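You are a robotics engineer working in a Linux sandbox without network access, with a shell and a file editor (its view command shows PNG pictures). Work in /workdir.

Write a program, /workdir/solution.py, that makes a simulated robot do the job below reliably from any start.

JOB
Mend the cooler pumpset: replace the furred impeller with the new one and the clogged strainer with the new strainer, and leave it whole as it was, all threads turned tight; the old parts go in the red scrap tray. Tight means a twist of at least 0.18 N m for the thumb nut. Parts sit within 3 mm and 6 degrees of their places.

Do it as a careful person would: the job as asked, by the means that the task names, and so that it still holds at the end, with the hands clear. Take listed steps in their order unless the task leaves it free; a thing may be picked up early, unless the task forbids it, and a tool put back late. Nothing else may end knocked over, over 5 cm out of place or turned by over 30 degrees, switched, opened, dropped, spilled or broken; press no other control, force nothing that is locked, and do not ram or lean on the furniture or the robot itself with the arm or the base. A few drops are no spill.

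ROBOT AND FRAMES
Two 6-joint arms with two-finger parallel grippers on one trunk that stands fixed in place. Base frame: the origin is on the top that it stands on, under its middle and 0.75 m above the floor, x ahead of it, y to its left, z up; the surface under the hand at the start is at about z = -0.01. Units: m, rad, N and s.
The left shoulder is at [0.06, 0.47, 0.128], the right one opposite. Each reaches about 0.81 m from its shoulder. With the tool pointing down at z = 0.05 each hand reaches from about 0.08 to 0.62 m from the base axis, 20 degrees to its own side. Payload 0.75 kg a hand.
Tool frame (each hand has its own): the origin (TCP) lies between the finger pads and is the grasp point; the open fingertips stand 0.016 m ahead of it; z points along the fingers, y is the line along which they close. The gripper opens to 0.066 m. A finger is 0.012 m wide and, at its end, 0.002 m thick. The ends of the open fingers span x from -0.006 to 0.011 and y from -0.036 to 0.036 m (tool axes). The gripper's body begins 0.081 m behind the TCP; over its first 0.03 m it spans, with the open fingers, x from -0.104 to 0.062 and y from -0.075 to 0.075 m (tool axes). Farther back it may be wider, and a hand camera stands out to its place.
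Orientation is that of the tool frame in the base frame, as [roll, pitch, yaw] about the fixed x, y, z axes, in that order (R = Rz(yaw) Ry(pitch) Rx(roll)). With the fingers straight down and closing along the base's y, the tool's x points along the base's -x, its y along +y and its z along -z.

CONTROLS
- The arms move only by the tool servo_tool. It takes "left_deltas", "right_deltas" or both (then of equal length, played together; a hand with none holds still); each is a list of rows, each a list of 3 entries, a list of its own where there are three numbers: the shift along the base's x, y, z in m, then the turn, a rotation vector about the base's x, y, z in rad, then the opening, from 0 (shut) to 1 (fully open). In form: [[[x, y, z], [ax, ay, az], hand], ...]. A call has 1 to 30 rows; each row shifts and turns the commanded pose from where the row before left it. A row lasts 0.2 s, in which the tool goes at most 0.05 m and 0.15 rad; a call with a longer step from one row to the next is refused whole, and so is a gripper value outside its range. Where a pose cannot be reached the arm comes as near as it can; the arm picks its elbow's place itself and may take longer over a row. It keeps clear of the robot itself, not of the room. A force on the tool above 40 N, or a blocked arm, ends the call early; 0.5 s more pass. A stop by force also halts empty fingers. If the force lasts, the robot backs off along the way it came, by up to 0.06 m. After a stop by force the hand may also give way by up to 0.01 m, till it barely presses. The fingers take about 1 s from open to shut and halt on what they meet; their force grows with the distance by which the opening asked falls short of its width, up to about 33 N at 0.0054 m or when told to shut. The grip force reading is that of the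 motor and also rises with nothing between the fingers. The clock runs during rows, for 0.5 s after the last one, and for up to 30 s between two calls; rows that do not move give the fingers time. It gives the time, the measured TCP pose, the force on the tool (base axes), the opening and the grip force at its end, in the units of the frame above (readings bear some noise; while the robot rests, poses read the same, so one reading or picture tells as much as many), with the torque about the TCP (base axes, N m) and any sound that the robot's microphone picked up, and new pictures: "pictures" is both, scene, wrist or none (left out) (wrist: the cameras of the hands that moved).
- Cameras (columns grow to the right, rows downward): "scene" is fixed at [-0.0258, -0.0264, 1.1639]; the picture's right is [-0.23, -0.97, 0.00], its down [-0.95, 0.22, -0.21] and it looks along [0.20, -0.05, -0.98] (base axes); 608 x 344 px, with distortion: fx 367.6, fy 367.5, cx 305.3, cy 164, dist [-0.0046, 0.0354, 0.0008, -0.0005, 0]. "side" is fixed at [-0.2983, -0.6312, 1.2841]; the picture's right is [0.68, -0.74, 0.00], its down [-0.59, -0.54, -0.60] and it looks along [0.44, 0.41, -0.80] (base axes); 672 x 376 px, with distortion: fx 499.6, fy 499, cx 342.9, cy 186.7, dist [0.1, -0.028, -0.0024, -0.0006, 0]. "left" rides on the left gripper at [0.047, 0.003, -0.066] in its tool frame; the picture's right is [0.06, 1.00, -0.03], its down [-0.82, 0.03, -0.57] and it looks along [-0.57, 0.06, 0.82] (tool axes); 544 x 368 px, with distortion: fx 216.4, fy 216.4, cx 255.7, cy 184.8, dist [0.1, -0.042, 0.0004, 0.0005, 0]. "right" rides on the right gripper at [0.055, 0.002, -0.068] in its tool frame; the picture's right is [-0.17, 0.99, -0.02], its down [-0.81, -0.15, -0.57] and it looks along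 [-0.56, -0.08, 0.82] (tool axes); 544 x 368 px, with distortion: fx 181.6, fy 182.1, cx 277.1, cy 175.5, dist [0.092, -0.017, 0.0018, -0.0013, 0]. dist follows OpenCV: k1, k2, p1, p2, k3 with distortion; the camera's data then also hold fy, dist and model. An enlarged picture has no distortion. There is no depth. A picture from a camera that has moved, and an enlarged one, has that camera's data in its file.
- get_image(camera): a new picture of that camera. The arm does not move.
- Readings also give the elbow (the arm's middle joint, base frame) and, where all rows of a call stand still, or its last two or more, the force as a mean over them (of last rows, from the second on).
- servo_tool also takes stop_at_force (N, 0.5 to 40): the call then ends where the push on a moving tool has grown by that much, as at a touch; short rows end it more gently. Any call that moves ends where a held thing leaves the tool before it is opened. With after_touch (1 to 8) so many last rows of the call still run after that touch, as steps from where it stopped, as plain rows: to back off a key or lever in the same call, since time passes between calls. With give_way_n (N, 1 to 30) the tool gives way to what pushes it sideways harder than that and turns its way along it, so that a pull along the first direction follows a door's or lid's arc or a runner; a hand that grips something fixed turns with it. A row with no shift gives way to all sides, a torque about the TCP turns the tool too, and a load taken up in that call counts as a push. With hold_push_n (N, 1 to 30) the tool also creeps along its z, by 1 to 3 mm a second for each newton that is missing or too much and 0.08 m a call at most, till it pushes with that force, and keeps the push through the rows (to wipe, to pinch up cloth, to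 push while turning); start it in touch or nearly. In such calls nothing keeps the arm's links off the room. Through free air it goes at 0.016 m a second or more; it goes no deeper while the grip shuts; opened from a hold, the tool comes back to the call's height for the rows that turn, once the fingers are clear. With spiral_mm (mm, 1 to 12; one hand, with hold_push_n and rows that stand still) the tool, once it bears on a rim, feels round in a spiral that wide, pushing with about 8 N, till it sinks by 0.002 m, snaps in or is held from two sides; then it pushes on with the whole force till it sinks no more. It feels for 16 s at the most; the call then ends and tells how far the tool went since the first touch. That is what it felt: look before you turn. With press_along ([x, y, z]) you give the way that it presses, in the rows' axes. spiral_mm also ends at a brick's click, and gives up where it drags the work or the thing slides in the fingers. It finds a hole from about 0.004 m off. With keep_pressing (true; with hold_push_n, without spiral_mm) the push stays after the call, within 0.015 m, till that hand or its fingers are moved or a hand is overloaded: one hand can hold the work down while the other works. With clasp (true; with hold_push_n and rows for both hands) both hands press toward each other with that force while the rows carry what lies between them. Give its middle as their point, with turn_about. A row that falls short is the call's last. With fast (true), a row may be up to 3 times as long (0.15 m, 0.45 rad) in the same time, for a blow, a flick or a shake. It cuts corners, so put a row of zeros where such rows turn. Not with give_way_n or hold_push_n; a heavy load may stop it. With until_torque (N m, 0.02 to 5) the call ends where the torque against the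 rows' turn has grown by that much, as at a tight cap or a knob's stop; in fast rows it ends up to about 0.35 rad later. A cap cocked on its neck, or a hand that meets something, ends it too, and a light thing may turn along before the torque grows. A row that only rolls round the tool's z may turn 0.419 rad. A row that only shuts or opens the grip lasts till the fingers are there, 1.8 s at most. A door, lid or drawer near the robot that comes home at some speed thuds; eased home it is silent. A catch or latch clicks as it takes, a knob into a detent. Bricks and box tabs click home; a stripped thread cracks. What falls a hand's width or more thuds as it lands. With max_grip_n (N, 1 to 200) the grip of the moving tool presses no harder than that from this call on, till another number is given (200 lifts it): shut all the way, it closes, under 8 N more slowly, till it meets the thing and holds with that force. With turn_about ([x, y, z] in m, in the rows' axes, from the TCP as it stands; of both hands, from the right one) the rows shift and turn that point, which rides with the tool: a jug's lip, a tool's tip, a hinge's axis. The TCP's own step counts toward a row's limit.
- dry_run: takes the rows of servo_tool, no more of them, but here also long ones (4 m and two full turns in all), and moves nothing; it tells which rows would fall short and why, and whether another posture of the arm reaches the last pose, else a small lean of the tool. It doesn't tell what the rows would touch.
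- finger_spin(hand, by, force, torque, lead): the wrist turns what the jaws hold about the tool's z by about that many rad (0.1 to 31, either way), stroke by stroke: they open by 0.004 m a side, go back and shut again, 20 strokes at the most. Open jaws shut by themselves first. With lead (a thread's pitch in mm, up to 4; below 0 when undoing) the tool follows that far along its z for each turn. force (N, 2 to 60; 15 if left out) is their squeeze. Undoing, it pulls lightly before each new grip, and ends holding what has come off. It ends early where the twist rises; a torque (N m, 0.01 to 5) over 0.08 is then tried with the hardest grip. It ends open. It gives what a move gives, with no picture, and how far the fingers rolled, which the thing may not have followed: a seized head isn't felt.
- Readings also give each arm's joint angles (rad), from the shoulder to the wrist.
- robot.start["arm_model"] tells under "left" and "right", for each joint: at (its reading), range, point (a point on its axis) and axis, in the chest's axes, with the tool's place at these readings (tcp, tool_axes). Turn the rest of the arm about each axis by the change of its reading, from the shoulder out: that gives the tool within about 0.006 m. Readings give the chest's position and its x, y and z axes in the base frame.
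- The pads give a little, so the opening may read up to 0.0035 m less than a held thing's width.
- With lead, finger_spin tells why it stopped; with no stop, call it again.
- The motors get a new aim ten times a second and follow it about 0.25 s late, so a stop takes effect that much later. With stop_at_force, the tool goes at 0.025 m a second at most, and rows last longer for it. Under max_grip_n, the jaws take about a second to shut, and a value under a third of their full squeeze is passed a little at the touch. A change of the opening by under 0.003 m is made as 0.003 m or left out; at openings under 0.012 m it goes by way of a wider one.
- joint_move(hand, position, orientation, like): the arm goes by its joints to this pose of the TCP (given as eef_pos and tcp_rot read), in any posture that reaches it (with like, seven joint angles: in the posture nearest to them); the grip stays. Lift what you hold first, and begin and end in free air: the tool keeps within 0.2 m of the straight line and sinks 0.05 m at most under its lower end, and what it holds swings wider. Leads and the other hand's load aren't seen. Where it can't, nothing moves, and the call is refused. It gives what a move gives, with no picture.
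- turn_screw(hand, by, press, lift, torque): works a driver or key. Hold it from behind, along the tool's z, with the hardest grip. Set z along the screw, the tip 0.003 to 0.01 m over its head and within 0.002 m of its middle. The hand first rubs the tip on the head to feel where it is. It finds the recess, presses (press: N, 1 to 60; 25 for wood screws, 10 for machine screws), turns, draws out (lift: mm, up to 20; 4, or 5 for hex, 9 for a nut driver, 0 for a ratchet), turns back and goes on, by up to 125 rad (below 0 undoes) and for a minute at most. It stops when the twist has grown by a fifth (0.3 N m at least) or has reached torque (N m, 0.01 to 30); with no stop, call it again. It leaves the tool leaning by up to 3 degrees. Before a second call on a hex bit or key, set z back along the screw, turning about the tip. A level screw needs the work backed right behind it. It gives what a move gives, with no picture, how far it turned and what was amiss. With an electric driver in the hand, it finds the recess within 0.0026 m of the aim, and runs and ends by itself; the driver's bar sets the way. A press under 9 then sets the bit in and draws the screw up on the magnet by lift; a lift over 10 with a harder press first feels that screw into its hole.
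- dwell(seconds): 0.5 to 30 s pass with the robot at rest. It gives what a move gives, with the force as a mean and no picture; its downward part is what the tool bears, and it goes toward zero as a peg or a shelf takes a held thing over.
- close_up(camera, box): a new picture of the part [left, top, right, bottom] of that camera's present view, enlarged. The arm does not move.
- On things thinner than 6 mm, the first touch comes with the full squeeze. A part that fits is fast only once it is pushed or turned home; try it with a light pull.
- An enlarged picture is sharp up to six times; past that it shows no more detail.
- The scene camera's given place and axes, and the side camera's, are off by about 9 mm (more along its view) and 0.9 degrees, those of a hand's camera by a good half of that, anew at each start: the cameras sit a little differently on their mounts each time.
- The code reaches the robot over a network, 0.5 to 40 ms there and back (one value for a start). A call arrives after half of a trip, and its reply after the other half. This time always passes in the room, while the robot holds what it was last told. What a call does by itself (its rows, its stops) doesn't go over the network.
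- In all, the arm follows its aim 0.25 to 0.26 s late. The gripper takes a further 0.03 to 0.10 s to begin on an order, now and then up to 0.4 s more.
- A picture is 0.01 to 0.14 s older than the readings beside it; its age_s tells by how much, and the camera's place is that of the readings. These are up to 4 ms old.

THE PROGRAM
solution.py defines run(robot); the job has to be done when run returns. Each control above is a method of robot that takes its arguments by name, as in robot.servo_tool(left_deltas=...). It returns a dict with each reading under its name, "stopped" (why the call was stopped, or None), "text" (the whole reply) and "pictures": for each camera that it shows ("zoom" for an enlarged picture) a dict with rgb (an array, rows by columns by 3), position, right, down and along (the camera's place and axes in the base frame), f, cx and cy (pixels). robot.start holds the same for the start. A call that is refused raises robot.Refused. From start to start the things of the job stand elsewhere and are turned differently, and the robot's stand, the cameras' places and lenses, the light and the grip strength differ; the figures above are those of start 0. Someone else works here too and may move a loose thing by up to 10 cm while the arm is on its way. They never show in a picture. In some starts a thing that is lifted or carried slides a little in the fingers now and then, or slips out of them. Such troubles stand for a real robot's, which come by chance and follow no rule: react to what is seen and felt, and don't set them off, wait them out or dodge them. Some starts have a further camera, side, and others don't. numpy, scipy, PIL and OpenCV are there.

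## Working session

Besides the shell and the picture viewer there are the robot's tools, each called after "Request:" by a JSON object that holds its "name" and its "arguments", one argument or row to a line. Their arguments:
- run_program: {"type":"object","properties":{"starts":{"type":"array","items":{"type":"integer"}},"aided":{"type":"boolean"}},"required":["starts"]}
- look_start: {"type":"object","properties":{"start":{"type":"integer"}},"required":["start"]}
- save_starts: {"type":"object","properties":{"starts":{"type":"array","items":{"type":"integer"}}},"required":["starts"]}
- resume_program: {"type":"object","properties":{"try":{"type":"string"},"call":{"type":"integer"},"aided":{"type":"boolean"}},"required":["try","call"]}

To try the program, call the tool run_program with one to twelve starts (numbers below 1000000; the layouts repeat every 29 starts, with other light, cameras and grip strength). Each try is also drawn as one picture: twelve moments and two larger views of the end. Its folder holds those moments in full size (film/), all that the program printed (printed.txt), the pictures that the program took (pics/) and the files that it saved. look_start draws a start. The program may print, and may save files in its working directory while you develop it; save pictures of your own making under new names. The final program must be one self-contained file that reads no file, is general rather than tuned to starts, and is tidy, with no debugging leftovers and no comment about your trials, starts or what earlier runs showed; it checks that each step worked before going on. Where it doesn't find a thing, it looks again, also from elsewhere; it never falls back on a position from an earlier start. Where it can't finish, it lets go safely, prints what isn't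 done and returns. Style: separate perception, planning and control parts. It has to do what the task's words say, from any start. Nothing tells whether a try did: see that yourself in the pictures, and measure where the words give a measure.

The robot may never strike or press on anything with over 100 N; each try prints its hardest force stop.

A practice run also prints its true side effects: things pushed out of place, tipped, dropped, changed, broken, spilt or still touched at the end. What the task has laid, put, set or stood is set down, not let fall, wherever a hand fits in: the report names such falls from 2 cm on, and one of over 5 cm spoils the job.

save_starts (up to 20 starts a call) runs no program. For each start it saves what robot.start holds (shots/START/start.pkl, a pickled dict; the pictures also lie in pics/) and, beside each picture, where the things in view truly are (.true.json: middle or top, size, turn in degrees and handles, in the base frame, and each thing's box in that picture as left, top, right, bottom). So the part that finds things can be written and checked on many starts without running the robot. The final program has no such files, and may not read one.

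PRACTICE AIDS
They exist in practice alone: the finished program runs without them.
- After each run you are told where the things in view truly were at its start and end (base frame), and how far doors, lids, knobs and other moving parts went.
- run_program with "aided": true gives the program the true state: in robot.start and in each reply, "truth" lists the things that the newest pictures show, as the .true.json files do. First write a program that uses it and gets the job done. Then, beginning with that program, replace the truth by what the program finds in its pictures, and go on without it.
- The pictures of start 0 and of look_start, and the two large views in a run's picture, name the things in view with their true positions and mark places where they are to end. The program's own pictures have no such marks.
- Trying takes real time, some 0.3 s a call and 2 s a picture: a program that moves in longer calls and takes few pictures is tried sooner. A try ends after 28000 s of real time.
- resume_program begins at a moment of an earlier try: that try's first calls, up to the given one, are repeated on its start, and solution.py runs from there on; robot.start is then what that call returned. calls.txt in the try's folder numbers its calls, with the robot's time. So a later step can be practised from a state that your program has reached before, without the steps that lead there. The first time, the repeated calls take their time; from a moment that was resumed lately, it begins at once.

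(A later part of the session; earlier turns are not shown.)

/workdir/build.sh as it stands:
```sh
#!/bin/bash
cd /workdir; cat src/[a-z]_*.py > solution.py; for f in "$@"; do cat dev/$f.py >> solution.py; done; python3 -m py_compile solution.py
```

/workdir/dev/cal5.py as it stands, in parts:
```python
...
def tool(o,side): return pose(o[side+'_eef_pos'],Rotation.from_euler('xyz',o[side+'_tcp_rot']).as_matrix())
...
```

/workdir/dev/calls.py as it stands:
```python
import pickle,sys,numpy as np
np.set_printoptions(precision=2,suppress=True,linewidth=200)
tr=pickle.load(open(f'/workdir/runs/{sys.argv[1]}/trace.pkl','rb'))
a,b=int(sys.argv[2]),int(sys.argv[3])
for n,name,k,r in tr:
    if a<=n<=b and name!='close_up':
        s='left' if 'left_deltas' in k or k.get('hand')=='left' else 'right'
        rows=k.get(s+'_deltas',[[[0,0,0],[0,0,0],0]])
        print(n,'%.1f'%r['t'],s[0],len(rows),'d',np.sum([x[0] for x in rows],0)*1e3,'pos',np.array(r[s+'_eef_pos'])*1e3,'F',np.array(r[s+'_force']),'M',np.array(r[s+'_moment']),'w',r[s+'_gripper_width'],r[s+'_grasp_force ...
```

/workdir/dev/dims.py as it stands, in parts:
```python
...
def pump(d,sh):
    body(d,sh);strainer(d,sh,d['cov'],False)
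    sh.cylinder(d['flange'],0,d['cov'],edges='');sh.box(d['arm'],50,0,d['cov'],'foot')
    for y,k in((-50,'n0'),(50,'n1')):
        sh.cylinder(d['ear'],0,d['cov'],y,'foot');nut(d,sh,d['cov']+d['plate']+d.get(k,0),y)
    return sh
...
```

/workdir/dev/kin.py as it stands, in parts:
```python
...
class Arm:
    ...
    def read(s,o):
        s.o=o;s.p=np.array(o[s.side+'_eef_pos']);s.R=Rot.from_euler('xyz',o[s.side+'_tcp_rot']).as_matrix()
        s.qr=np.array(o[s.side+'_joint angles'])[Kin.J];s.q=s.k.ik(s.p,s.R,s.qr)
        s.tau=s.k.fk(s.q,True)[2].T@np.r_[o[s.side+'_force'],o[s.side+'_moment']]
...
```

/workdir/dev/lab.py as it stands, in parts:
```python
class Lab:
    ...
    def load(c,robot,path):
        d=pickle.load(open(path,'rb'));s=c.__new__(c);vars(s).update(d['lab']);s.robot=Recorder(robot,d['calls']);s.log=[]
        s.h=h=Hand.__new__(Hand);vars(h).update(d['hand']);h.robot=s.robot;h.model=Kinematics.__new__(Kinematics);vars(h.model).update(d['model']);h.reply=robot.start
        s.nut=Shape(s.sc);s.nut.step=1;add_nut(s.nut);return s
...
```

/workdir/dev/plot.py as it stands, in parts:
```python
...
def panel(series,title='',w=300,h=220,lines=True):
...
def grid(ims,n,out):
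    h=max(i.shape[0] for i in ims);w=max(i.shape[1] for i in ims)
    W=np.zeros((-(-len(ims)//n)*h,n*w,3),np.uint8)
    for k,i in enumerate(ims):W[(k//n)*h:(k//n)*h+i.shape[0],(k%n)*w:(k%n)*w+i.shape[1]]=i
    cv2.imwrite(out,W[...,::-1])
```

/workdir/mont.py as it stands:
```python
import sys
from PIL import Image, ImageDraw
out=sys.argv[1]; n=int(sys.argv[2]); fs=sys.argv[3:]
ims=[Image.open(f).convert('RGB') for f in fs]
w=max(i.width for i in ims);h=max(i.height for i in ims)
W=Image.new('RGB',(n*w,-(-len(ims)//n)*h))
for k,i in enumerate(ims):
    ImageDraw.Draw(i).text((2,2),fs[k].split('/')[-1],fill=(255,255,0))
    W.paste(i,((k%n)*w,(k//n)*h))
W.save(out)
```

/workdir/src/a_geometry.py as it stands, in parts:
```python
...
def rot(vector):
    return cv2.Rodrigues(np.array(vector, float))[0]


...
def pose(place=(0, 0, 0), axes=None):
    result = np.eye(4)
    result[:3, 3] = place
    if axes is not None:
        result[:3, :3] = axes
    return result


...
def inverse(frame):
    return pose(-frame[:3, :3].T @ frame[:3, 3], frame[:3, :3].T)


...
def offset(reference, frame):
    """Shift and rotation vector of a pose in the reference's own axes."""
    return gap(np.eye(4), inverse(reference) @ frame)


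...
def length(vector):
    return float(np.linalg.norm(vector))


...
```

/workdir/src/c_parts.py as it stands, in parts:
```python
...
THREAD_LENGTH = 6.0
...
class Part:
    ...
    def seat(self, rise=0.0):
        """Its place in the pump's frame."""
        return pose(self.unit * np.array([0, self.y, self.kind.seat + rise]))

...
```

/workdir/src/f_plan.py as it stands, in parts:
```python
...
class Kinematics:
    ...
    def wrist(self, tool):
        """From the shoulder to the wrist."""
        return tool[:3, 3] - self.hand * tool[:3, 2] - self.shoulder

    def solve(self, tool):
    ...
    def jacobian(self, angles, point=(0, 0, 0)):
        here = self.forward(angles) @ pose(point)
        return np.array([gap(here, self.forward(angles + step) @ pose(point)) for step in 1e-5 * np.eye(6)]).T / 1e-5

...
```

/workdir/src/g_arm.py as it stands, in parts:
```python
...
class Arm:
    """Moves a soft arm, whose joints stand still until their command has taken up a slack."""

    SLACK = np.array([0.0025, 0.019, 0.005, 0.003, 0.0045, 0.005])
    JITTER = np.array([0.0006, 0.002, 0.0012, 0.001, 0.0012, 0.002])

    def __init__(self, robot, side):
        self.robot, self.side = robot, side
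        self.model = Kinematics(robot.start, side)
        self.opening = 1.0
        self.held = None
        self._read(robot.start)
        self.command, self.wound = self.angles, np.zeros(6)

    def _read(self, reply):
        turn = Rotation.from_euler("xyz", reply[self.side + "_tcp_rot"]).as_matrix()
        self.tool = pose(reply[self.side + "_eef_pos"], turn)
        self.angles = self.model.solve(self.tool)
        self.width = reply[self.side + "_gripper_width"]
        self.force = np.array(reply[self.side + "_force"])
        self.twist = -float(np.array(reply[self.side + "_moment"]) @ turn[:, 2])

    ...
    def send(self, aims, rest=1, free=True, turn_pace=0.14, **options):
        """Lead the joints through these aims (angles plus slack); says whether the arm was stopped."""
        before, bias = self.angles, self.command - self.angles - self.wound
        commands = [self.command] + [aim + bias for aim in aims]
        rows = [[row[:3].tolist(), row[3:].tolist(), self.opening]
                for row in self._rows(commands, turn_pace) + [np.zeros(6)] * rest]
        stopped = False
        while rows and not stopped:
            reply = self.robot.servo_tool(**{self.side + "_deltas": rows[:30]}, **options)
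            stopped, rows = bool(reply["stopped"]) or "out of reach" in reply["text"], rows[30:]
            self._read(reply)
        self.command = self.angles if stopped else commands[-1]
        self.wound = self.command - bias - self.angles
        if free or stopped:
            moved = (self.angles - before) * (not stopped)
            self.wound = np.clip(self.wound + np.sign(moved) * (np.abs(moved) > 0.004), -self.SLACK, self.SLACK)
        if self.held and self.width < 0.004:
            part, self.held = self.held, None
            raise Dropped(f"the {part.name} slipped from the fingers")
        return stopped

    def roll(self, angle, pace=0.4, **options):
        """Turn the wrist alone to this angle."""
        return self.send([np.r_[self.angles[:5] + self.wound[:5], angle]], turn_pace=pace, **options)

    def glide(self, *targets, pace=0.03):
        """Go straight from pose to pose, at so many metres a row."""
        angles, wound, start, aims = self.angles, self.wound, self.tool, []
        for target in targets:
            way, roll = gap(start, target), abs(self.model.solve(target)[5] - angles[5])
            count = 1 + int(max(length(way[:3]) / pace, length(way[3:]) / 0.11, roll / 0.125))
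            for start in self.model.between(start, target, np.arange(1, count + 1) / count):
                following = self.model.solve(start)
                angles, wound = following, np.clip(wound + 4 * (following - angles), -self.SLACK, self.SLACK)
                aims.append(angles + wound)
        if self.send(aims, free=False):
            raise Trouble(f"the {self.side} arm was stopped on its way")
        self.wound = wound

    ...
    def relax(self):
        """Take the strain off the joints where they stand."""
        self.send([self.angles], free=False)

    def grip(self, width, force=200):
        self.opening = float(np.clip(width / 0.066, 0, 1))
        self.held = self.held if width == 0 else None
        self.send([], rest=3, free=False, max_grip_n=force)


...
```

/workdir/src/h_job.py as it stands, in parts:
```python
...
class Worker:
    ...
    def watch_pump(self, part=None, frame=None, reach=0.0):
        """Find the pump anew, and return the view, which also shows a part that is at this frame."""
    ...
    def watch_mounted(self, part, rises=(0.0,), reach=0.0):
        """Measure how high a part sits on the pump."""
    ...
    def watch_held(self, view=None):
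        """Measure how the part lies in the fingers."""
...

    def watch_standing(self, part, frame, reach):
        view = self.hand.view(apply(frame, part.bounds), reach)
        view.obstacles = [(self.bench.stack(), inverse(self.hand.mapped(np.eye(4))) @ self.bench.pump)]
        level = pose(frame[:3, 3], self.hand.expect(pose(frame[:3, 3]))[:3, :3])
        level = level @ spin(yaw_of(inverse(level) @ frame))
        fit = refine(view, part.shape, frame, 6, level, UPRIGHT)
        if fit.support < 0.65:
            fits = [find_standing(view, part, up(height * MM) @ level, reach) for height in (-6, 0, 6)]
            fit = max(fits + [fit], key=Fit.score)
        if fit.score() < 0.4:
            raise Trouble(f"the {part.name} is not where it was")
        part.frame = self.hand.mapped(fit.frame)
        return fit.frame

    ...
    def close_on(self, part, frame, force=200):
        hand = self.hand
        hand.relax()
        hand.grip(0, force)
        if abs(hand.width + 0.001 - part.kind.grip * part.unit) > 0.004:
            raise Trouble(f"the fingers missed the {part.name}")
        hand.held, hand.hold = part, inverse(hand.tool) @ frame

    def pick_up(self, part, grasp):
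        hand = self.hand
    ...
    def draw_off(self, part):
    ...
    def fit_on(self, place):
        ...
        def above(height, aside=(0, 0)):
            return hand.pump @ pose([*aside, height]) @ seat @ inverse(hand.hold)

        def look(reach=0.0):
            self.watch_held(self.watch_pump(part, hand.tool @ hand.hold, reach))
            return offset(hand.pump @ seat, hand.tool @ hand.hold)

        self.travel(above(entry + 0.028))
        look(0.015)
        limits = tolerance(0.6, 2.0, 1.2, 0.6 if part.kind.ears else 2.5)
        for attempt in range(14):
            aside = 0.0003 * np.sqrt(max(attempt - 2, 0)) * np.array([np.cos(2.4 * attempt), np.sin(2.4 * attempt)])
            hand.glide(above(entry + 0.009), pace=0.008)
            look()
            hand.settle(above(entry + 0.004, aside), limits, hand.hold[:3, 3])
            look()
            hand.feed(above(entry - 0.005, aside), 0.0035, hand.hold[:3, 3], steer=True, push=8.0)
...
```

View /tmp/m.png

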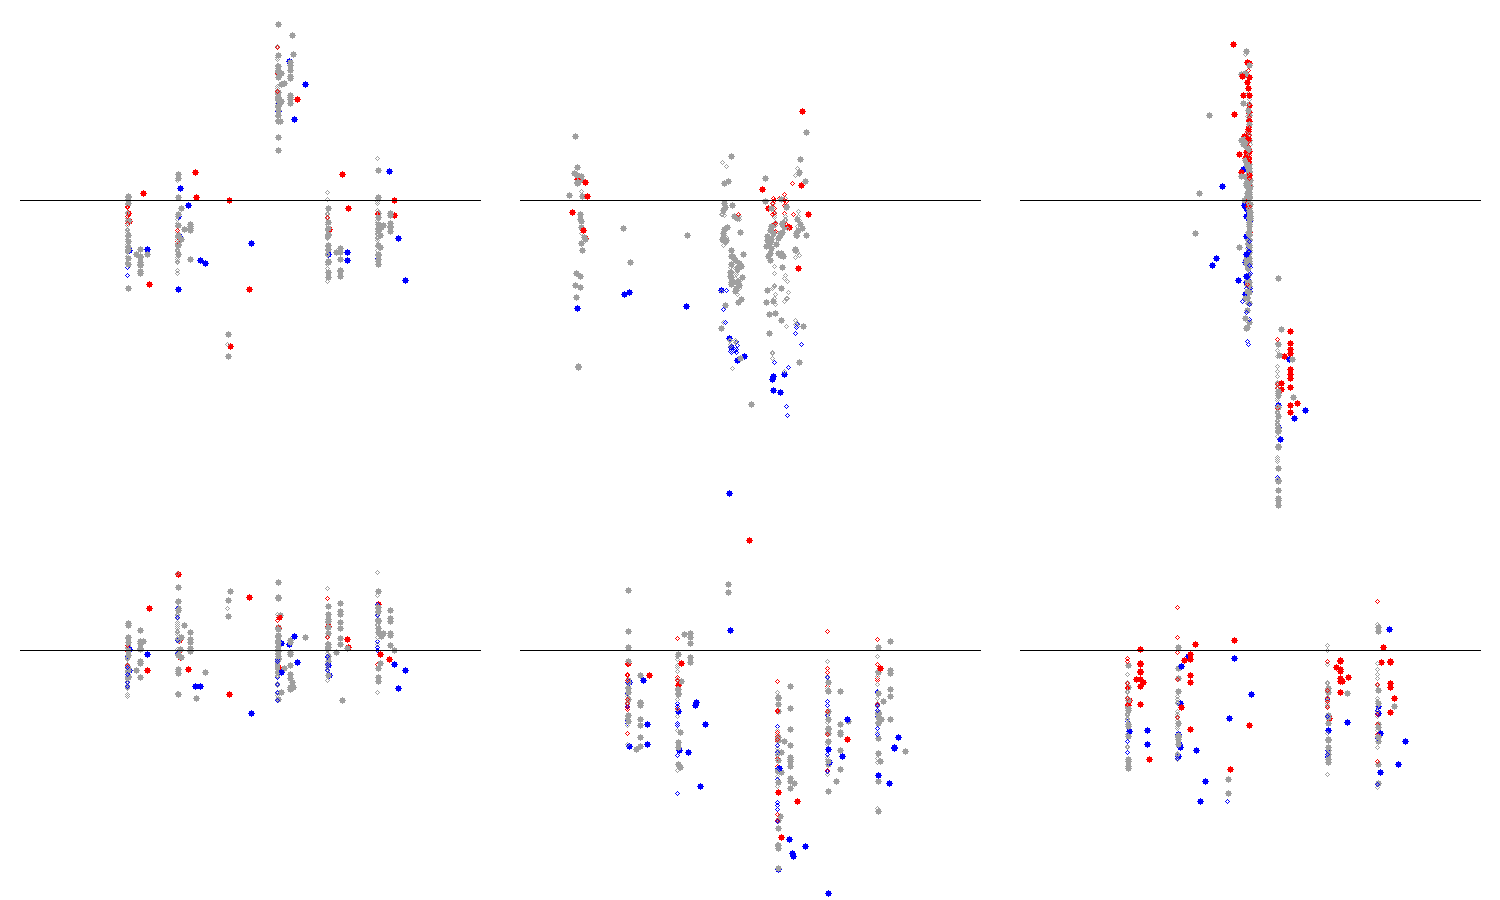

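```bash
cd /workdir && cat > /tmp/t.py <<'E'
import sys;sys.path.insert(0,'/workdir/dev')
from lib import *
import lib,__main__
sets,FE,x=pickle.load(open('/tmp/lag.pkl','rb'))
def lags(x,K,L): return np.array([K.solve(pose(x[:3])@l[0]@pose(axes=rot(x[3:6])))-l[1] for l in L])
S=[[] for j in range(6)]
for i,(run,side,K,L) in enumerate(sets):
    if '33' in run: continue
    G=lags(x[24+6*i:30+6*i],K,L);tau=np.array([K.jacobian(l[1]).T@np.r_[l[5],l[6]] for l in L])
    for j in range(6):S[j].append((G[:,j]*1e3,tau[:,j]))
grid([panel(S[j],f'joint {j} tau vs lag',500,400,False) for j in range(6)],3,'/tmp/m.png')
E
python3 /tmp/t.py
```

```text
(no output)
```

View /tmp/m.png

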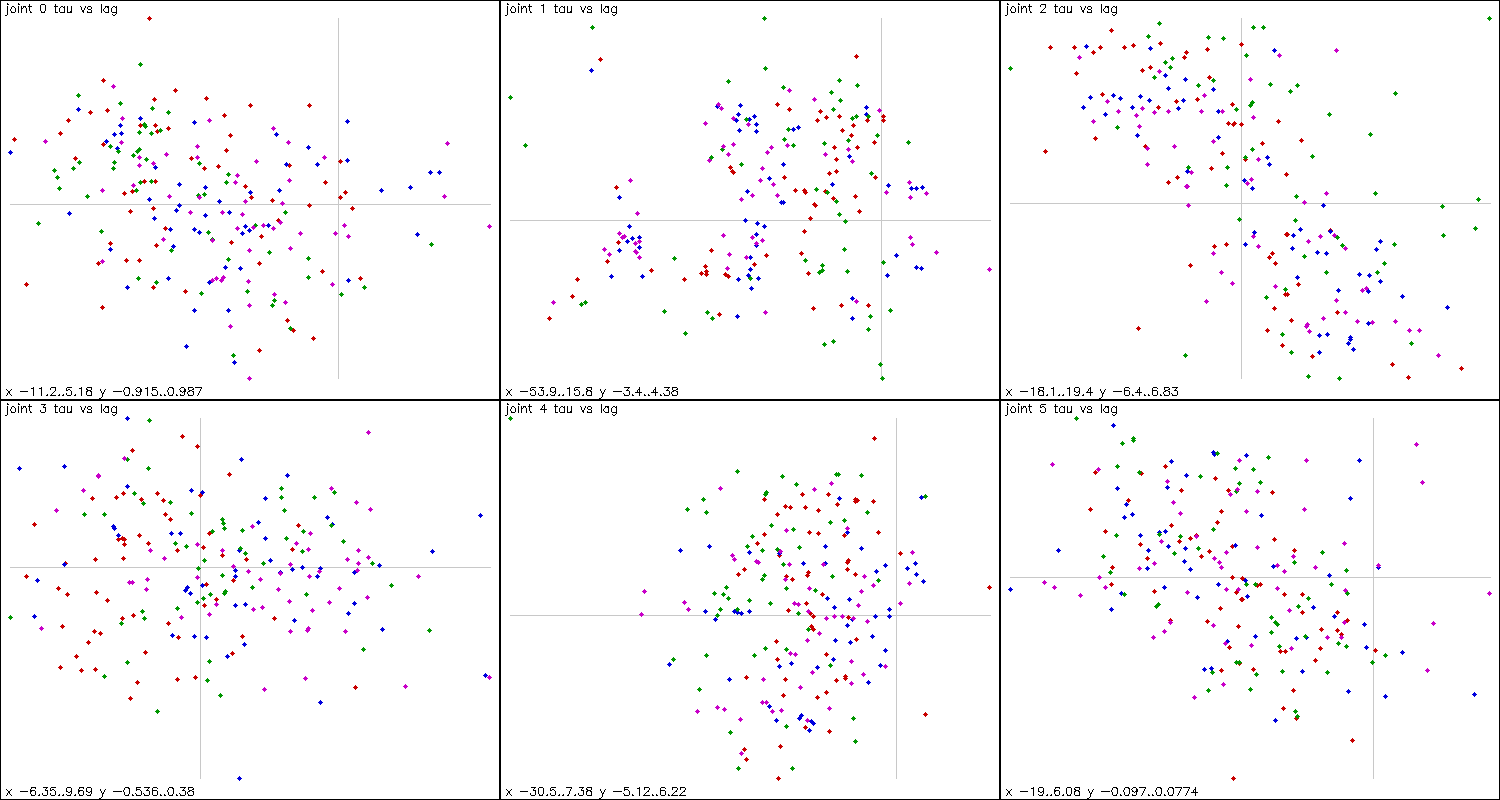

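```bash
cd /workdir && python3 - <<'E'
import re
p='src/g_arm.py';s=open(p).read()
s=s.replace('''    SLACK = np.array([0.0025, 0.019, 0.005, 0.003, 0.0045, 0.005])
''','')
s=s.replace('''self.command, self.wound = self.angles, np.zeros(6)''','''self.command, self.wound = self.angles + self.sag, np.zeros(6)''')
s=s.replace('''        self.width = reply[''','''        sag = 0.005 + 0.033 * length(self.model.wrist(self.tool)[:2])
        self.sag, self.slack = np.array([0, -sag, 0, 0, 0, 0]), np.array([0.0025, sag, 0.006, 0.0025, 0.004, 0.004])
        self.width = reply[''')
s=s.replace('self.SLACK','self.slack')
s=s.replace('''        self.command = self.angles if stopped else commands[-1]
        self.wound = self.command - bias - self.angles
        if free or stopped:
            moved = (self.angles - before) * (not stopped)
            self.wound = np.clip(self.wound + np.sign(moved) * (np.abs(moved) > 0.004), -self.slack, self.slack)
''','''        self.command, bias = (self.angles, self.sag) if stopped else (commands[-1], bias)
        self.wound = self.command - bias - self.angles
        if free and not stopped:
            moved = self.angles - before
            self._conclude(self.wound + np.sign(moved) * (np.abs(moved) > 0.004))
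''')
s=s.replace('''    def roll(self''','''    def _conclude(self, wound):
        """Take this as the slack that is taken up, and let it correct the tracked command a little."""
        self.wound = np.clip(wound, -self.slack, self.slack)
        self.command = self.command + 0.15 * (self.angles + self.sag + self.wound - self.command)

    def roll(self''')
s=s.replace('''on its way")
        self.wound = wound''','''on its way")
        self._conclude(wound)''')
s=s.replace('''self.wound[:5], angle]], turn_pace=pace, **options)''','''self.wound[:5], angle]], free=False, turn_pace=pace, **options)''')
open(p,'w').write(s)
p='src/h_job.py';s=open(p).read()
s=s.replace(', free=False','')
s=s.replace('''    def watch_standing(''','''    def watch_over_pump(self, seat, reach=0.0):
        """Measure how far the held part is from a seat on the pump."""
        hand = self.hand
        self.watch_held(self.watch_pump(hand.held, hand.tool @ hand.hold, reach))
        return offset(hand.pump @ seat, hand.tool @ hand.hold)

    def watch_standing(''')
s=s.replace('''        def look(reach=0.0):
            self.watch_held(self.watch_pump(part, hand.tool @ hand.hold, reach))
            return offset(hand.pump @ seat, hand.tool @ hand.hold)

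''','')
s=s.replace('look(0.015)','self.watch_over_pump(seat, 0.015)').replace('look()','self.watch_over_pump(seat)')
s=s.replace('''                hand.relax()
            lifted = (hand.tool[2, 3] - start) / nut.unit
            hand.hold = inverse(hand.tool) @ self.watch_mounted(nut, (0.0, lifted))
            if lifted > 4 and nut.rise > THREAD_LENGTH + 3:
                hand.grip(0)
                return self.draw_off(nut)
''','''                if hand.tool[2, 3] > start + 0.004:
                    rise = self.watch_over_pump(nut.seat())[2] / nut.unit
                    if rise > THREAD_LENGTH + 2.5:
                        nut.rise = rise
                        hand.grip(0)
                        return self.draw_off(nut)
                hand.relax()
            self.watch_mounted(nut)
''')
open(p,'w').write(s)
E
./build.sh debug trace
```

```text
(no output)
```

Request:
{"name": "run_program", "arguments": {
  "starts": [33,3,6,1]
}}

```text
start 33: the program ran to its end; ended at 468 s after 320 calls; force stops 0; side effects: wp impeller old is still touched; picture: runs/013_start33/film.png
truly, at the start (base frame, m): new impeller middle [0.177, -0.091, 0.012], turned -132.0 degrees; pump cover middle [0.289, -0.069, 0.144], turned -86.0 degrees; new strainer middle [0.1, -0.269, 0.014], turned -107.0 degrees; thumb nut middle [0.285, -0.015, 0.17], turned 90.0 degrees; thumb nut middle [0.293, -0.123, 0.168], turned -86.0 degrees; clogged strainer middle [0.289, -0.069, 0.157], turned -86.0 degrees; red scrap tray top [0.37, 0.226, 0.0], turned -118.0 degrees; cooler pumpset leaflet middle [0.583, -0.198, 0.119], turned -70.0 degrees; peg block middle [0.324, -0.446, 0.019], turned -117.0 degrees; red scrap tray middle [0.37,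 0.226, 0.011], turned -118.0 degrees
truly, at the end (base frame, m): new impeller middle [0.177, -0.091, 0.012], turned -132.0 degrees; pump cover middle [-0.03, -0.181, 0.005], turned -90.0 degrees; new strainer middle [0.1, -0.269, 0.014], turned -107.0 degrees; thumb nut middle [0.262, -0.276, 0.021], turned -84.0 degrees; thumb nut middle [0.37, -0.248, 0.021], turned 7.0 degrees; furred impeller middle [0.289, -0.069, 0.134], turned -77.0 degrees; clogged strainer middle [0.369, 0.248, 0.018], turned -155.0 degrees; red scrap tray top [0.37, 0.226, 0.0], turned -118.0 degrees; peg block middle [0.324, -0.446, 0.019], turned -117.0 degrees; cooler pumpset leaflet middle [0.583, -0.198, 0.119], turned -70.0 degrees; red scrap tray middle [0.37, 0.226, 0.011], turned -118.0 degrees
FAILED 5 scrap the furred impeller Trouble('the furred impeller does not come off')

start 3: the program ran to its end; ended at 196 s after 130 calls; force stops 1, the hardest at 44 N; side effects: wp nut0 is still touched; picture: runs/013_start3/film.png
truly, at the start (base frame, m): new impeller middle [0.085, -0.213, 0.006], turned 70.0 degrees; pump cover middle [0.227, -0.025, 0.128], turned -85.0 degrees; new strainer middle [0.287, -0.231, 0.008], turned -51.0 degrees; thumb nut middle [0.222, 0.025, 0.15], turned -85.0 degrees; thumb nut middle [0.231, -0.075, 0.15], turned -85.0 degrees; clogged strainer middle [0.227, -0.025, 0.14], turned -85.0 degrees; red scrap tray top [0.268, 0.305, -0.005], turned -43.0 degrees; cooler pumpset leaflet middle [0.556, -0.135, 0.118], turned -80.0 degrees; red scrap tray middle [0.268, 0.305, 0.007], turned -43.0 degrees; peg block middle [0.269, -0.414, 0.004], turned -62.0 degrees
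truly, at the end (base frame, m): new impeller middle [0.085, -0.213, 0.006], turned 70.0 degrees; pump cover middle [0.227, -0.025, 0.128], turned -85.0 degrees; new strainer middle [0.287, -0.231, 0.008], turned -51.0 degrees; thumb nut middle [0.222, 0.025, 0.15], turned -85.0 degrees; thumb nut middle [0.177, -0.196, 0.014], turned 97.0 degrees; clogged strainer middle [0.227, -0.025, 0.14], turned -85.0 degrees; red scrap tray top [0.268, 0.305, -0.005], turned -43.0 degrees; peg block middle [0.269, -0.414, 0.004], turned -62.0 degrees; red scrap tray middle [0.268, 0.305, 0.007], turned -43.0 degrees; cooler pumpset leaflet middle [0.556, -0.135, 0.118], turned -80.0 degrees
FAILED 2 take off the left nut Trouble('the left hand met something')

start 6: the program ran to its end; ended at 469 s after 329 calls; force stops 1, the hardest at 40 N; side effects: wp impeller old is still touched; picture: runs/013_start6/film.png
truly, at the start (base frame, m): new impeller middle [0.236, -0.241, 0.014], turned 133.0 degrees; pump cover middle [0.275, -0.035, 0.147], turned -87.0 degrees; new strainer middle [0.352, -0.273, 0.016], turned -48.0 degrees; thumb nut middle [0.272, 0.02, 0.172], turned -87.0 degrees; thumb nut middle [0.279, -0.089, 0.172], turned -87.0 degrees; clogged strainer middle [0.275, -0.035, 0.16], turned -87.0 degrees; red scrap tray top [0.406, 0.256, 0.002], turned -109.0 degrees; cooler pumpset leaflet middle [0.585, -0.234, 0.129], turned -82.0 degrees; peg block middle [0.254, -0.371, 0.012], turned -52.0 degrees; red scrap tray middle [0.406, 0.256, 0.013], turned -109.0 degrees
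truly, at the end (base frame, m): new impeller middle [0.236, -0.241, 0.014], turned 133.0 degrees; pump cover middle [0.003, -0.182, 0.007], turned -89.0 degrees; new strainer middle [0.352, -0.273, 0.016], turned -48.0 degrees; thumb nut middle [0.209, 0.151, 0.023], turned -125.0 degrees; thumb nut middle [0.143, -0.168, 0.023], turned 3.0 degrees; furred impeller middle [0.276, -0.035, 0.138], turned -88.0 degrees; clogged strainer middle [0.411, 0.237, 0.02], turned 33.0 degrees; red scrap tray top [0.406, 0.256, 0.002], turned -109.0 degrees; peg block middle [0.254, -0.371, 0.012], turned -52.0 degrees; red scrap tray middle [0.406, 0.256, 0.013], turned -109.0 degrees; cooler pumpset leaflet middle [0.585, -0.234, 0.129], turned -82.0 degrees
FAILED 5 scrap the furred impeller Trouble('the furred impeller does not come off')

start 1: the program ran to its end; ended at 477 s after 344 calls; force stops 0; side effects: wp impeller old is still touched; picture: runs/013_start1/film.png
truly, at the start (base frame, m): new impeller middle [0.251, -0.337, 0.008], turned 153.0 degrees; pump cover middle [0.338, -0.091, 0.126], turned -85.0 degrees; new strainer middle [0.457, -0.371, 0.01], turned 160.0 degrees; thumb nut middle [0.333, -0.043, 0.147], turned -85.0 degrees; thumb nut middle [0.342, -0.139, 0.149], turned -44.0 degrees; clogged strainer middle [0.338, -0.091, 0.137], turned -85.0 degrees; red scrap tray top [0.197, 0.176, -0.002], turned -86.0 degrees; peg block middle [0.303, -0.511, 0.015], turned -117.0 degrees
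truly, at the end (base frame, m): new impeller middle [0.251, -0.337, 0.008], turned 153.0 degrees; pump cover middle [0.135, -0.17, 0.002], turned -92.0 degrees; new strainer middle [0.457, -0.371, 0.01], turned 160.0 degrees; thumb nut middle [0.16, -0.037, 0.016], turned -56.0 degrees; thumb nut middle [0.347, -0.278, 0.016], turned 167.0 degrees; furred impeller middle [0.338, -0.091, 0.115], turned -85.0 degrees; clogged strainer middle [0.191, 0.158, 0.014], turned -45.0 degrees; red scrap tray top [0.197, 0.176, -0.002], turned -86.0 degrees; peg block middle [0.303, -0.511, 0.015], turned -117.0 degrees; red scrap tray middle [0.197, 0.176, 0.009], turned -86.0 degrees; cooler pumpset leaflet middle [0.684, -0.342, 0.133], turned -84.0 degrees
FAILED 5 scrap the furred impeller Trouble('the fingers missed the furred impeller')
```

```bash
cd /workdir; sed -n '/===== 3/,$p' runs/013_start33/log.txt | grep -v '^ ' | cut -c1-170; for s in 6 1; do sed -n '/===== 5/,$p' runs/013_start$s/log.txt | grep -v '^ ' | cut -c1-170; done;  sed -n '/===== 2/,$p' runs/013_start3/log.txt | grep -v '^ ' | cut -c1-170; python3 dev/calls.py 013_start3 120 131 q
```

```text
[205 311] ===== 3 scrap the clogged strainer
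[208 316] plan clogged strainer left cost 2.7 slant 24 to tray [0.37 0.25] yaw 70
[212 329] watch_mounted 0.76 0.76 rise -0.77 [ 0.03  0.05  0.   -0.27 -0.24 -0.1 ] tool [-0.99  4.11 61.03] [ 16.47 -14.11] w 0.0661
[215 332] watch_mounted 0.86 0.78 rise -0.37 [ 0.07  0.11  0.   -0.33  0.01 -0.03] tool [-3.52  3.54 54.35] [ 16.54 -16.95] w 0.0661
[219 336] close_on 54.6 of 56.9 hold [-6.3  -0.09 27.67] [23.22  0.17]
[225 342] feed left -0.2 F [-5.8 15.3 -8.4] err [ 1.2   0.2  -0.18 -0.03 -0.28  0.36]
[227 343] watch_held 0.80 hold [-6.57 -0.1  27.07] [23.47 -0.09] rel [-0.59  0.88 27.71] tilt [ 0.6  -0.18] yaw -0.5
[235 364] watch_held 0.87 hold [-6.35 -0.13 26.7 ] [23.59  0.07] 
[245 374] feed left 16.6 F [ 5.5  0.6 13.1] err [ -0.98   0.97 -16.56   0.37  -0.1   -0.11]
[249 378] watch_standing 0.92 [-0.82  1.84 -0.56  0.57  0.9   0.45] map [363.11 248.84  -1.87]
[249 378] ===== 4 take off the cover
[252 384] plan cover right cost 3.4 slant 0 to table [-0.03 -0.18] yaw 0
[255 392] watch_mounted 0.73 0.82 rise 0.19 [ 0.   -0.01  0.    0.07  0.07  0.09] tool [ 7.11 -1.21 62.01] [-0.3  -0.54] w 0.0497
[258 394] watch_mounted 0.78 0.77 rise 0.29 [-0.1   0.01  0.    0.02  0.07 -0.02] tool [ 0.97  0.11 48.73] [0.05 0.56] w 0.0497
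[261 397] close_on 34.7 of 35.8 hold [ 3.26  0.63 23.52] [-0.35 -0.16]
[268 404] feed left -0.5 F [-0.7 -2.2 -4.5] err [ 0.6  -0.3  -0.46  0.31 -0.32 -0.  ]
[270 405] watch_held 0.69 hold [ 2.99 -0.09 23.64] [-0.34 -0.26] rel [-0.63 -1.28 36.92] tilt [0.46 0.28] yaw -0.1
[272 410] watch_held 0.73 hold [ 3.02 -0.11 23.68] [-0.18 -0.28] 
[283 421] feed left 16.0 F [-1.1  0.2 21.1] err [  0.66  -1.1  -15.95  -0.46   0.02   0.01]
[287 425] watch_standing 0.82 [ 0.14  0.07  0.27 -0.62 -0.14  0.16] map [ -27.48 -181.46   -5.78]
[287 425] ===== 5 scrap the furred impeller
[291 433] plan furred impeller left cost 2.6 slant 24 to tray [0.38 0.17] yaw -42
[295 444] watch_mounted 0.76 0.80 rise -0.31 [-0.02  0.12  0.   -0.06  0.01  2.23] tool [ 9.3   3.58 70.02] [ -5.26 -23.22] w 0.0315
[298 447] watch_mounted 0.77 0.81 rise -0.29 [ 0.    0.02 -0.   -0.2  -0.08  2.3 ] tool [ 2.01  6.22 55.62] [ -5.79 -22.82] w 0.0315
[302 451] close_on 16.4 of 17.9 hold [-8.14 -0.59 32.45] [23.41 -0.1 ]
[307 456] feed left 23.0 F [ -9.8  17.6 -20.2] err [-0.2  -1.   23.01 -1.64 -0.16  0.03]
[313 462] feed left 22.6 F [ -9.8  14.5 -25.5] err [-0.3   0.3  22.61 -1.52 -0.13 -0.23]
[319 467] feed left 21.8 F [-10.2  19.7 -24.1] err [-0.2   0.3  21.81 -1.77 -0.34 -0.1 ]
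[320 468] Traceback (most recent call last):
<run_path>.Trouble: the furred impeller does not come off

[320 468] cpu 25.218155208
[296 426] ===== 5 scrap the furred impeller
[300 434] plan furred impeller left cost 0.6 slant 12 to tray [0.4  0.32] yaw -5
[304 444] watch_mounted 0.81 0.75 rise -0.44 [ 0.19  0.22  0.    0.02 -0.01  2.32] tool [ 4.38  2.88 73.41] [-5.52 -9.27] w 0.0326
[308 448] watch_mounted 0.80 0.68 rise -0.56 [ 0.18  0.1   0.   -0.42  0.12  2.22] tool [ 1.37  2.44 56.17] [ -5.91 -10.17] w 0.0326
[311 451] close_on 15.8 of 18.1 hold [-3.24  0.35 32.64] [12.09 -0.02]
[316 456] feed left 23.4 F [-13.4  23.1 -26.3] err [ 0.1  -0.4  23.4  -1.79 -0.31 -0.29]
[322 462] feed left 23.2 F [-13.5  24.5 -26.5] err [-0.5   0.6  23.2  -1.86 -0.66 -0.31]
[328 468]    !! servo_tool ['stopped in row 2 (left hand): the force on the tool passed its limit at 40 N (the readings are from after the stop); the commanded pose is no
[328 468] feed left 22.8 F [ 11.9 -22.5  13. ] err [-0.2   0.8  22.8  -1.53 -0.81 -0.17]
[329 469] Traceback (most recent call last):
<run_path>.Trouble: the furred impeller does not come off

[329 469] cpu 24.330237865
[325 448] ===== 5 scrap the furred impeller
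[328 454] plan furred impeller left cost 3.2 slant 24 to tray [0.22 0.21] yaw 4
[332 466] watch_mounted 0.82 0.72 rise 12.27 [ 0.1  -0.41 -0.    0.36 -0.64  0.71] tool [ 2.91  5.59 62.62] [  0.31 -22.15] w 0.0298
[335 468] watch_mounted 0.81 0.70 rise 11.67 [-0.04 -0.2  -0.    0.02 -0.03  0.89] tool [ 1.08  6.08 55.03] [ -0.25 -23.22] w 0.0298
[344 477] Traceback (most recent call last):
<run_path>.Trouble: the fingers missed the furred impeller

[344 477] cpu 25.669405729
[118 175] ===== 2 take off the left nut
[124 188] watch_mounted 0.70 0.63 rise -0.10 [-0.12 -0.43  0.   -0.4   0.12  0.  ] tool [ 1.1  -3.47 86.7 ] [-0.    0.52] w 0.0341
[126 190] watch_mounted 0.68 0.60 rise -0.23 [-0.26 -0.34  0.   -0.39  0.43  0.01] tool [ 4.06  2.93 75.01] [ 0.2  -0.78] w 0.0341
[128 194] roll 2.692 cmd 2.698 twist 0.03 False
[130 196]    !! servo_tool ['stopped in row 2 (left hand): the force on the tool passed its limit at 44 N (the readings are from after the stop); the commanded pose is no
[130 196] Traceback (most recent call last):
<run_path>.Trouble: the left hand met something

[130 196] cpu 14.96784796
122 182.9 l 3 d [0. 0. 0.] pos [290.1 522.1 284.4] F [-3.7 -2.3 -2.9] M [-0.02  0.29  0.04] w 0.0341 0.0 q [-0.225, -0.389, 1.773, 0.003, 1.758, -0.223]
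123 188.2 l 22 d [ -62.29 -495.26  -59.54] pos [232.2  22.8 209.2] F [  8.7 -24.1   7.3] M [ 0.3   0.02 -0.01] w 0.0341 0.0 q [1.248, 0.476, 0.958, -0.11, 1.751, 1.3]
125 189.7 l 3 d [  4.34   7.17 -12.06] pos [235.   29.4 197.3] F [  7.  -21.3   6.3] M [0.29 0.02 0.03] w 0.0341 0.2 q [1.237, 0.428, 1.079, -0.106, 1.658, 1.286]
127 191.0 l 3 d [0. 0. 0.] pos [235.   29.4 197.3] F [  6.5 -21.9   6.8] M [0.3  0.06 0.06] w 0.0341 0.1 q [1.237, 0.428, 1.079, -0.106, 1.658, 1.286]
128 193.7 l 11 d [0. 0. 0.] pos [235.1  32.7 199.1] F [ 2.8 -6.6 -0.4] M [0.25 0.16 0.06] w 0.0341 0.0 q [1.236, 0.424, 1.079, -0.106, 1.67, -2.693]
129 195.1 l 4 d [ -2.08  -4.72 -49.18] pos [234.   32.5 185.8] F [ 2.2 -4.8 30. ] M [-0.04  0.63 -0.09] w 0.033 0.0 q [1.237, 0.412, 1.141, -0.108, 1.607, -2.681]
130 196.1 l 2 d [ -0.94  -3.35 -18.31] pos [234.2  32.4 185.7] F [ 2.2 -7.6  5.3] M [0.11 0.04 0.02] w 0.0339 0.2 q [1.239, 0.408, 1.147, -0.11, 1.602, -2.681]
```

```bash
cd /workdir && python3 dev/calls.py 013_start33 301 320 q; python3 dev/calls.py 013_start6 310 329 q; python3 mont.py /tmp/m.png 3 runs/013_start1/v0332.jpg runs/013_start1/v0335.jpg runs/013_start33/v0298.jpg runs/013_start6/v0308.jpg runs/013_start33/v0249.jpg runs/013_start33/v0287.jpg
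```

```text
301 449.8 l 2 d [  0.9   -0.85 -10.73] pos [289.2 -63.9 142.8] F [0.4 0.  0.1] M [ 0.2   0.05 -0.02] w 0.0315 0.1 q [1.096, 0.586, 1.042, 0.22, 1.185, 2.487]
302 451.4 l 3 d [0. 0. 0.] pos [289.4 -63.9 142.9] F [-4.6  6.6  1.1] M [-0.04 -0.09  0.01] w 0.0164 31.8 q [1.096, 0.586, 1.042, 0.22, 1.185, 2.487]
303 452.3 l 2 d [0.42 0.43 8.58] pos [289.4 -63.9 142.9] F [-1.1  3.6  0.2] M [ 0.15  0.19 -0.19] w 0.0161 32.1 q [1.096, 0.593, 1.026, 0.215, 1.203, 2.489]
304 453.2 l 2 d [-0.03  0.07  3.36] pos [289.5 -63.9 143.2] F [ -7.2  14.  -10.7] M [-0.46 -0.18  0.02] w 0.0161 31.5 q [1.098, 0.593, 1.026, 0.209, 1.203, 2.496]
305 454.2 l 2 d [-0.03  0.06  3.33] pos [289.4 -63.5 143.6] F [ -9.5  15.4 -16.1] M [-0.42 -0.21  0.05] w 0.0161 31.9 q [1.1, 0.595, 1.021, 0.206, 1.208, 2.499]
306 455.1 l 2 d [-0.02  0.05  3.31] pos [289.4 -63.4 143.8] F [ -9.   15.1 -19.1] M [-0.35 -0.3   0.08] w 0.0161 32.3 q [1.1, 0.602, 1.007, 0.204, 1.223, 2.501]
307 456.1 l 2 d [-0.02  0.04  3.28] pos [289.6 -62.9 145. ] F [ -9.8  17.6 -20.2] M [-0.41 -0.28  0.11] w 0.0157 32.9 q [1.098, 0.606, 0.995, 0.202, 1.239, 2.503]
308 457.0 l 2 d [ -0.14   0.78 -19.29] pos [289.7 -62.8 145.1] F [-0.2  1.4  1.2] M [ 0.15  0.15 -0.06] w 0.0157 32.6 q [1.098, 0.606, 0.995, 0.202, 1.239, 2.503]
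309 457.9 l 2 d [0.56 0.1  6.83] pos [289.7 -62.9 145.1] F [ -8.1  13.6 -12.2] M [-0.5  -0.24  0.08] w 0.0157 32.1 q [1.098, 0.607, 0.99, 0.201, 1.244, 2.503]
310 458.9 l 2 d [-0.02  0.05  3.3 ] pos [289.8 -62.9 145.2] F [ -9.2  13.7 -15.1] M [-0.49 -0.24  0.04] w 0.0157 31.9 q [1.1, 0.613, 0.981, 0.199, 1.253, 2.505]
311 459.8 l 2 d [-0.02  0.04  3.27] pos [289.8 -63.1 145.3] F [ -6.3  12.5 -16.9] M [-0.55 -0.2   0.03] w 0.0157 32.1 q [1.101, 0.618, 0.97, 0.194, 1.264, 2.513]
312 460.8 l 2 d [-0.01  0.03  3.23] pos [289.8 -63.1 145.5] F [-10.3  15.3 -24.3] M [-0.51 -0.29  0.08] w 0.0157 32.3 q [1.103, 0.621, 0.96, 0.188, 1.274, 2.519]
313 461.7 l 2 d [-0.01  0.02  3.2 ] pos [290.  -63.1 145.5] F [ -9.8  14.5 -25.5] M [-0.49 -0.26  0.06] w 0.0157 32.1 q [1.103, 0.627, 0.949, 0.187, 1.285, 2.522]
314 462.6 l 2 d [ -0.09  -0.47 -19.31] pos [290.1 -63.  145.5] F [ 6.4 -9.1  2.1] M [ 0.18  0.16 -0.05] w 0.0157 32.2 q [1.101, 0.627, 0.949, 0.187, 1.285, 2.524]
315 463.6 l 2 d [0.6  0.07 5.41] pos [290.1 -63.  145.6] F [ -9.3  16.2 -14.5] M [-0.5  -0.25  0.09] w 0.0157 31.5 q [1.101, 0.628, 0.946, 0.187, 1.288, 2.524]
316 464.5 l 2 d [-0.02  0.04  3.22] pos [290.1 -63.1 145.6] F [ -9.8  16.5 -18.4] M [-0.55 -0.22  0.07] w 0.0157 32.3 q [1.103, 0.632, 0.941, 0.185, 1.293, 2.524]
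317 465.4 l 2 d [-0.01  0.03  3.18] pos [290.3 -63.2 145.8] F [-10.5  17.7 -19.8] M [-0.58 -0.31  0.01] w 0.0157 31.9 q [1.105, 0.644, 0.915, 0.178, 1.319, 2.532]
318 466.4 l 2 d [-0.01  0.02  3.14] pos [290.3 -63.2 145.9] F [-10.4  19.3 -22.5] M [-0.53 -0.34 -0.02] w 0.0157 32.0 q [1.105, 0.651, 0.902, 0.175, 1.332, 2.536]
319 467.3 l 2 d [-0.    0.01  3.09] pos [290.3 -63.3 146.3] F [-10.2  19.7 -24.1] M [-0.48 -0.34  0.04] w 0.0157 32.3 q [1.105, 0.656, 0.892, 0.173, 1.342, 2.539]
320 468.3 l 2 d [ -0.26  -0.38 -17.23] pos [290.4 -63.2 146.3] F [ 4.7 -9.4  1.8] M [ 0.28  0.16 -0.06] w 0.0157 32.2 q [1.105, 0.656, 0.892, 0.173, 1.342, 2.539]
310 450.0 l 2 d [ -0.27  -1.45 -10.2 ] pos [274.4 -33.3 153.8] F [-0.3 -2.   0.4] M [-0.17 -0.01  0.01] w 0.0326 0.1 q [1.1, 0.585, 0.981, 0.192, 1.422, 2.271]
311 451.3 l 3 d [0. 0. 0.] pos [275.1 -33.4 153.9] F [ 0.4 -1.7  1.6] M [-0.3  -0.13  0.06] w 0.0158 33.0 q [1.1, 0.585, 0.979, 0.188, 1.422, 2.271]
312 452.3 l 2 d [ 1.11 -0.24  4.67] pos [275.  -33.2 154.1] F [-10.8  18.7 -17.2] M [-0.56 -0.16  0.09] w 0.0158 33.0 q [1.1, 0.588, 0.97, 0.187, 1.433, 2.272]
313 453.2 l 2 d [-0.04  0.01  3.26] pos [275.  -33.  154.3] F [-11.7  19.7 -20.3] M [-0.58 -0.2   0.09] w 0.0158 33.5 q [1.1, 0.593, 0.962, 0.187, 1.442, 2.274]
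314 454.2 l 2 d [-0.04  0.    3.23] pos [275.1 -33.  154.4] F [-12.4  20.4 -23.2] M [-0.6  -0.18  0.11] w 0.0158 33.3 q [1.1, 0.597, 0.955, 0.185, 1.45, 2.276]
315 455.1 l 2 d [-0.03 -0.01  3.19] pos [275.1 -32.7 154.3] F [-12.1  21.1 -24.8] M [-0.64 -0.19  0.05] w 0.0158 32.4 q [1.103, 0.607, 0.935, 0.178, 1.47, 2.288]
316 456.1 l 2 d [-0.03 -0.03  3.14] pos [275.  -33.  156.1] F [-13.4  23.1 -26.3] M [-0.59 -0.18  0.05] w 0.0158 32.7 q [1.103, 0.609, 0.923, 0.178, 1.48, 2.29]
317 457.0 l 2 d [ -0.39   0.56 -15.18] pos [274.9 -33.1 156.1] F [ 2.2 -5.5 -2. ] M [0.22 0.2  0.01] w 0.0158 32.7 q [1.103, 0.611, 0.923, 0.178, 1.48, 2.29]
318 457.9 l 2 d [ 0.23 -0.39  2.8 ] pos [275.  -33.3 156.1] F [-12.2  21.1 -17.3] M [-0.61 -0.24  0.01] w 0.0158 33.6 q [1.103, 0.62, 0.906, 0.175, 1.496, 2.297]
319 458.9 l 2 d [-0.03 -0.01  3.15] pos [275.1 -33.4 156.2] F [-11.8  21.8 -19.4] M [-0.62 -0.19  0.04] w 0.0158 32.6 q [1.103, 0.625, 0.895, 0.175, 1.506, 2.3]
320 459.9 l 2 d [-0.03 -0.02  3.1 ] pos [275.2 -33.4 156.2] F [-12.3  22.6 -21.4] M [-0.64 -0.2   0.05] w 0.0158 33.4 q [1.103, 0.632, 0.883, 0.175, 1.517, 2.302]
321 460.8 l 2 d [-0.02 -0.04  3.04] pos [275.3 -33.5 156.3] F [-13.   23.3 -25. ] M [-0.65 -0.2   0.06] w 0.0158 33.1 q [1.103, 0.637, 0.871, 0.173, 1.529, 2.306]
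322 461.7 l 2 d [-0.01 -0.06  2.97] pos [275.4 -33.7 156.3] F [-13.5  24.5 -26.5] M [-0.58 -0.17  0.  ] w 0.0158 32.6 q [1.105, 0.648, 0.853, 0.171, 1.545, 2.309]
323 462.7 l 2 d [  0.28  -0.23 -14.82] pos [275.3 -33.8 156.3] F [-7.5 11.9 -9.4] M [-0.04  0.    0.05] w 0.0158 33.0 q [1.105, 0.649, 0.85, 0.171, 1.548, 2.309]
324 463.6 l 2 d [ 0.15 -0.58  0.48] pos [275.4 -34.  156.3] F [-13.5  24.4 -14.8] M [-0.47 -0.2   0.05] w 0.0158 33.0 q [1.105, 0.661, 0.829, 0.171, 1.566, 2.309]
325 464.6 l 2 d [-0.02 -0.04  2.95] pos [275.5 -34.1 156.4] F [-14.   25.1 -16.9] M [-0.49 -0.17  0.04] w 0.0158 33.4 q [1.105, 0.668, 0.817, 0.171, 1.578, 2.309]
326 465.5 l 2 d [-0.02 -0.06  2.87] pos [275.4 -34.3 156.7] F [-11.8  24.3 -19.1] M [-0.43 -0.22 -0.02] w 0.0158 32.6 q [1.105, 0.675, 0.805, 0.171, 1.588, 2.314]
327 466.5 l 2 d [-0.01 -0.08  2.77] pos [275.5 -34.4 156.8] F [-13.7  26.7 -23.2] M [-0.53 -0.18  0.02] w 0.0158 32.8 q [1.105, 0.682, 0.791, 0.171, 1.6, 2.318]
328 467.6 l 2 d [-0.   -0.1   2.65] pos [275.5 -34.6 156.7] F [ 11.9 -22.5  13. ] M [ 0.47  0.11 -0.04] w 0.0158 32.6 q [1.105, 0.686, 0.782, 0.171, 1.606, 2.321]
329 468.6 l 2 d [-0.36  0.71 12.41] pos [275.5 -34.5 156.9] F [  4.2 -10.8  -3. ] M [ 0.27  0.17 -0.04] w 0.0158 33.5 q [1.107, 0.688, 0.778, 0.168, 1.609, 2.321]
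```

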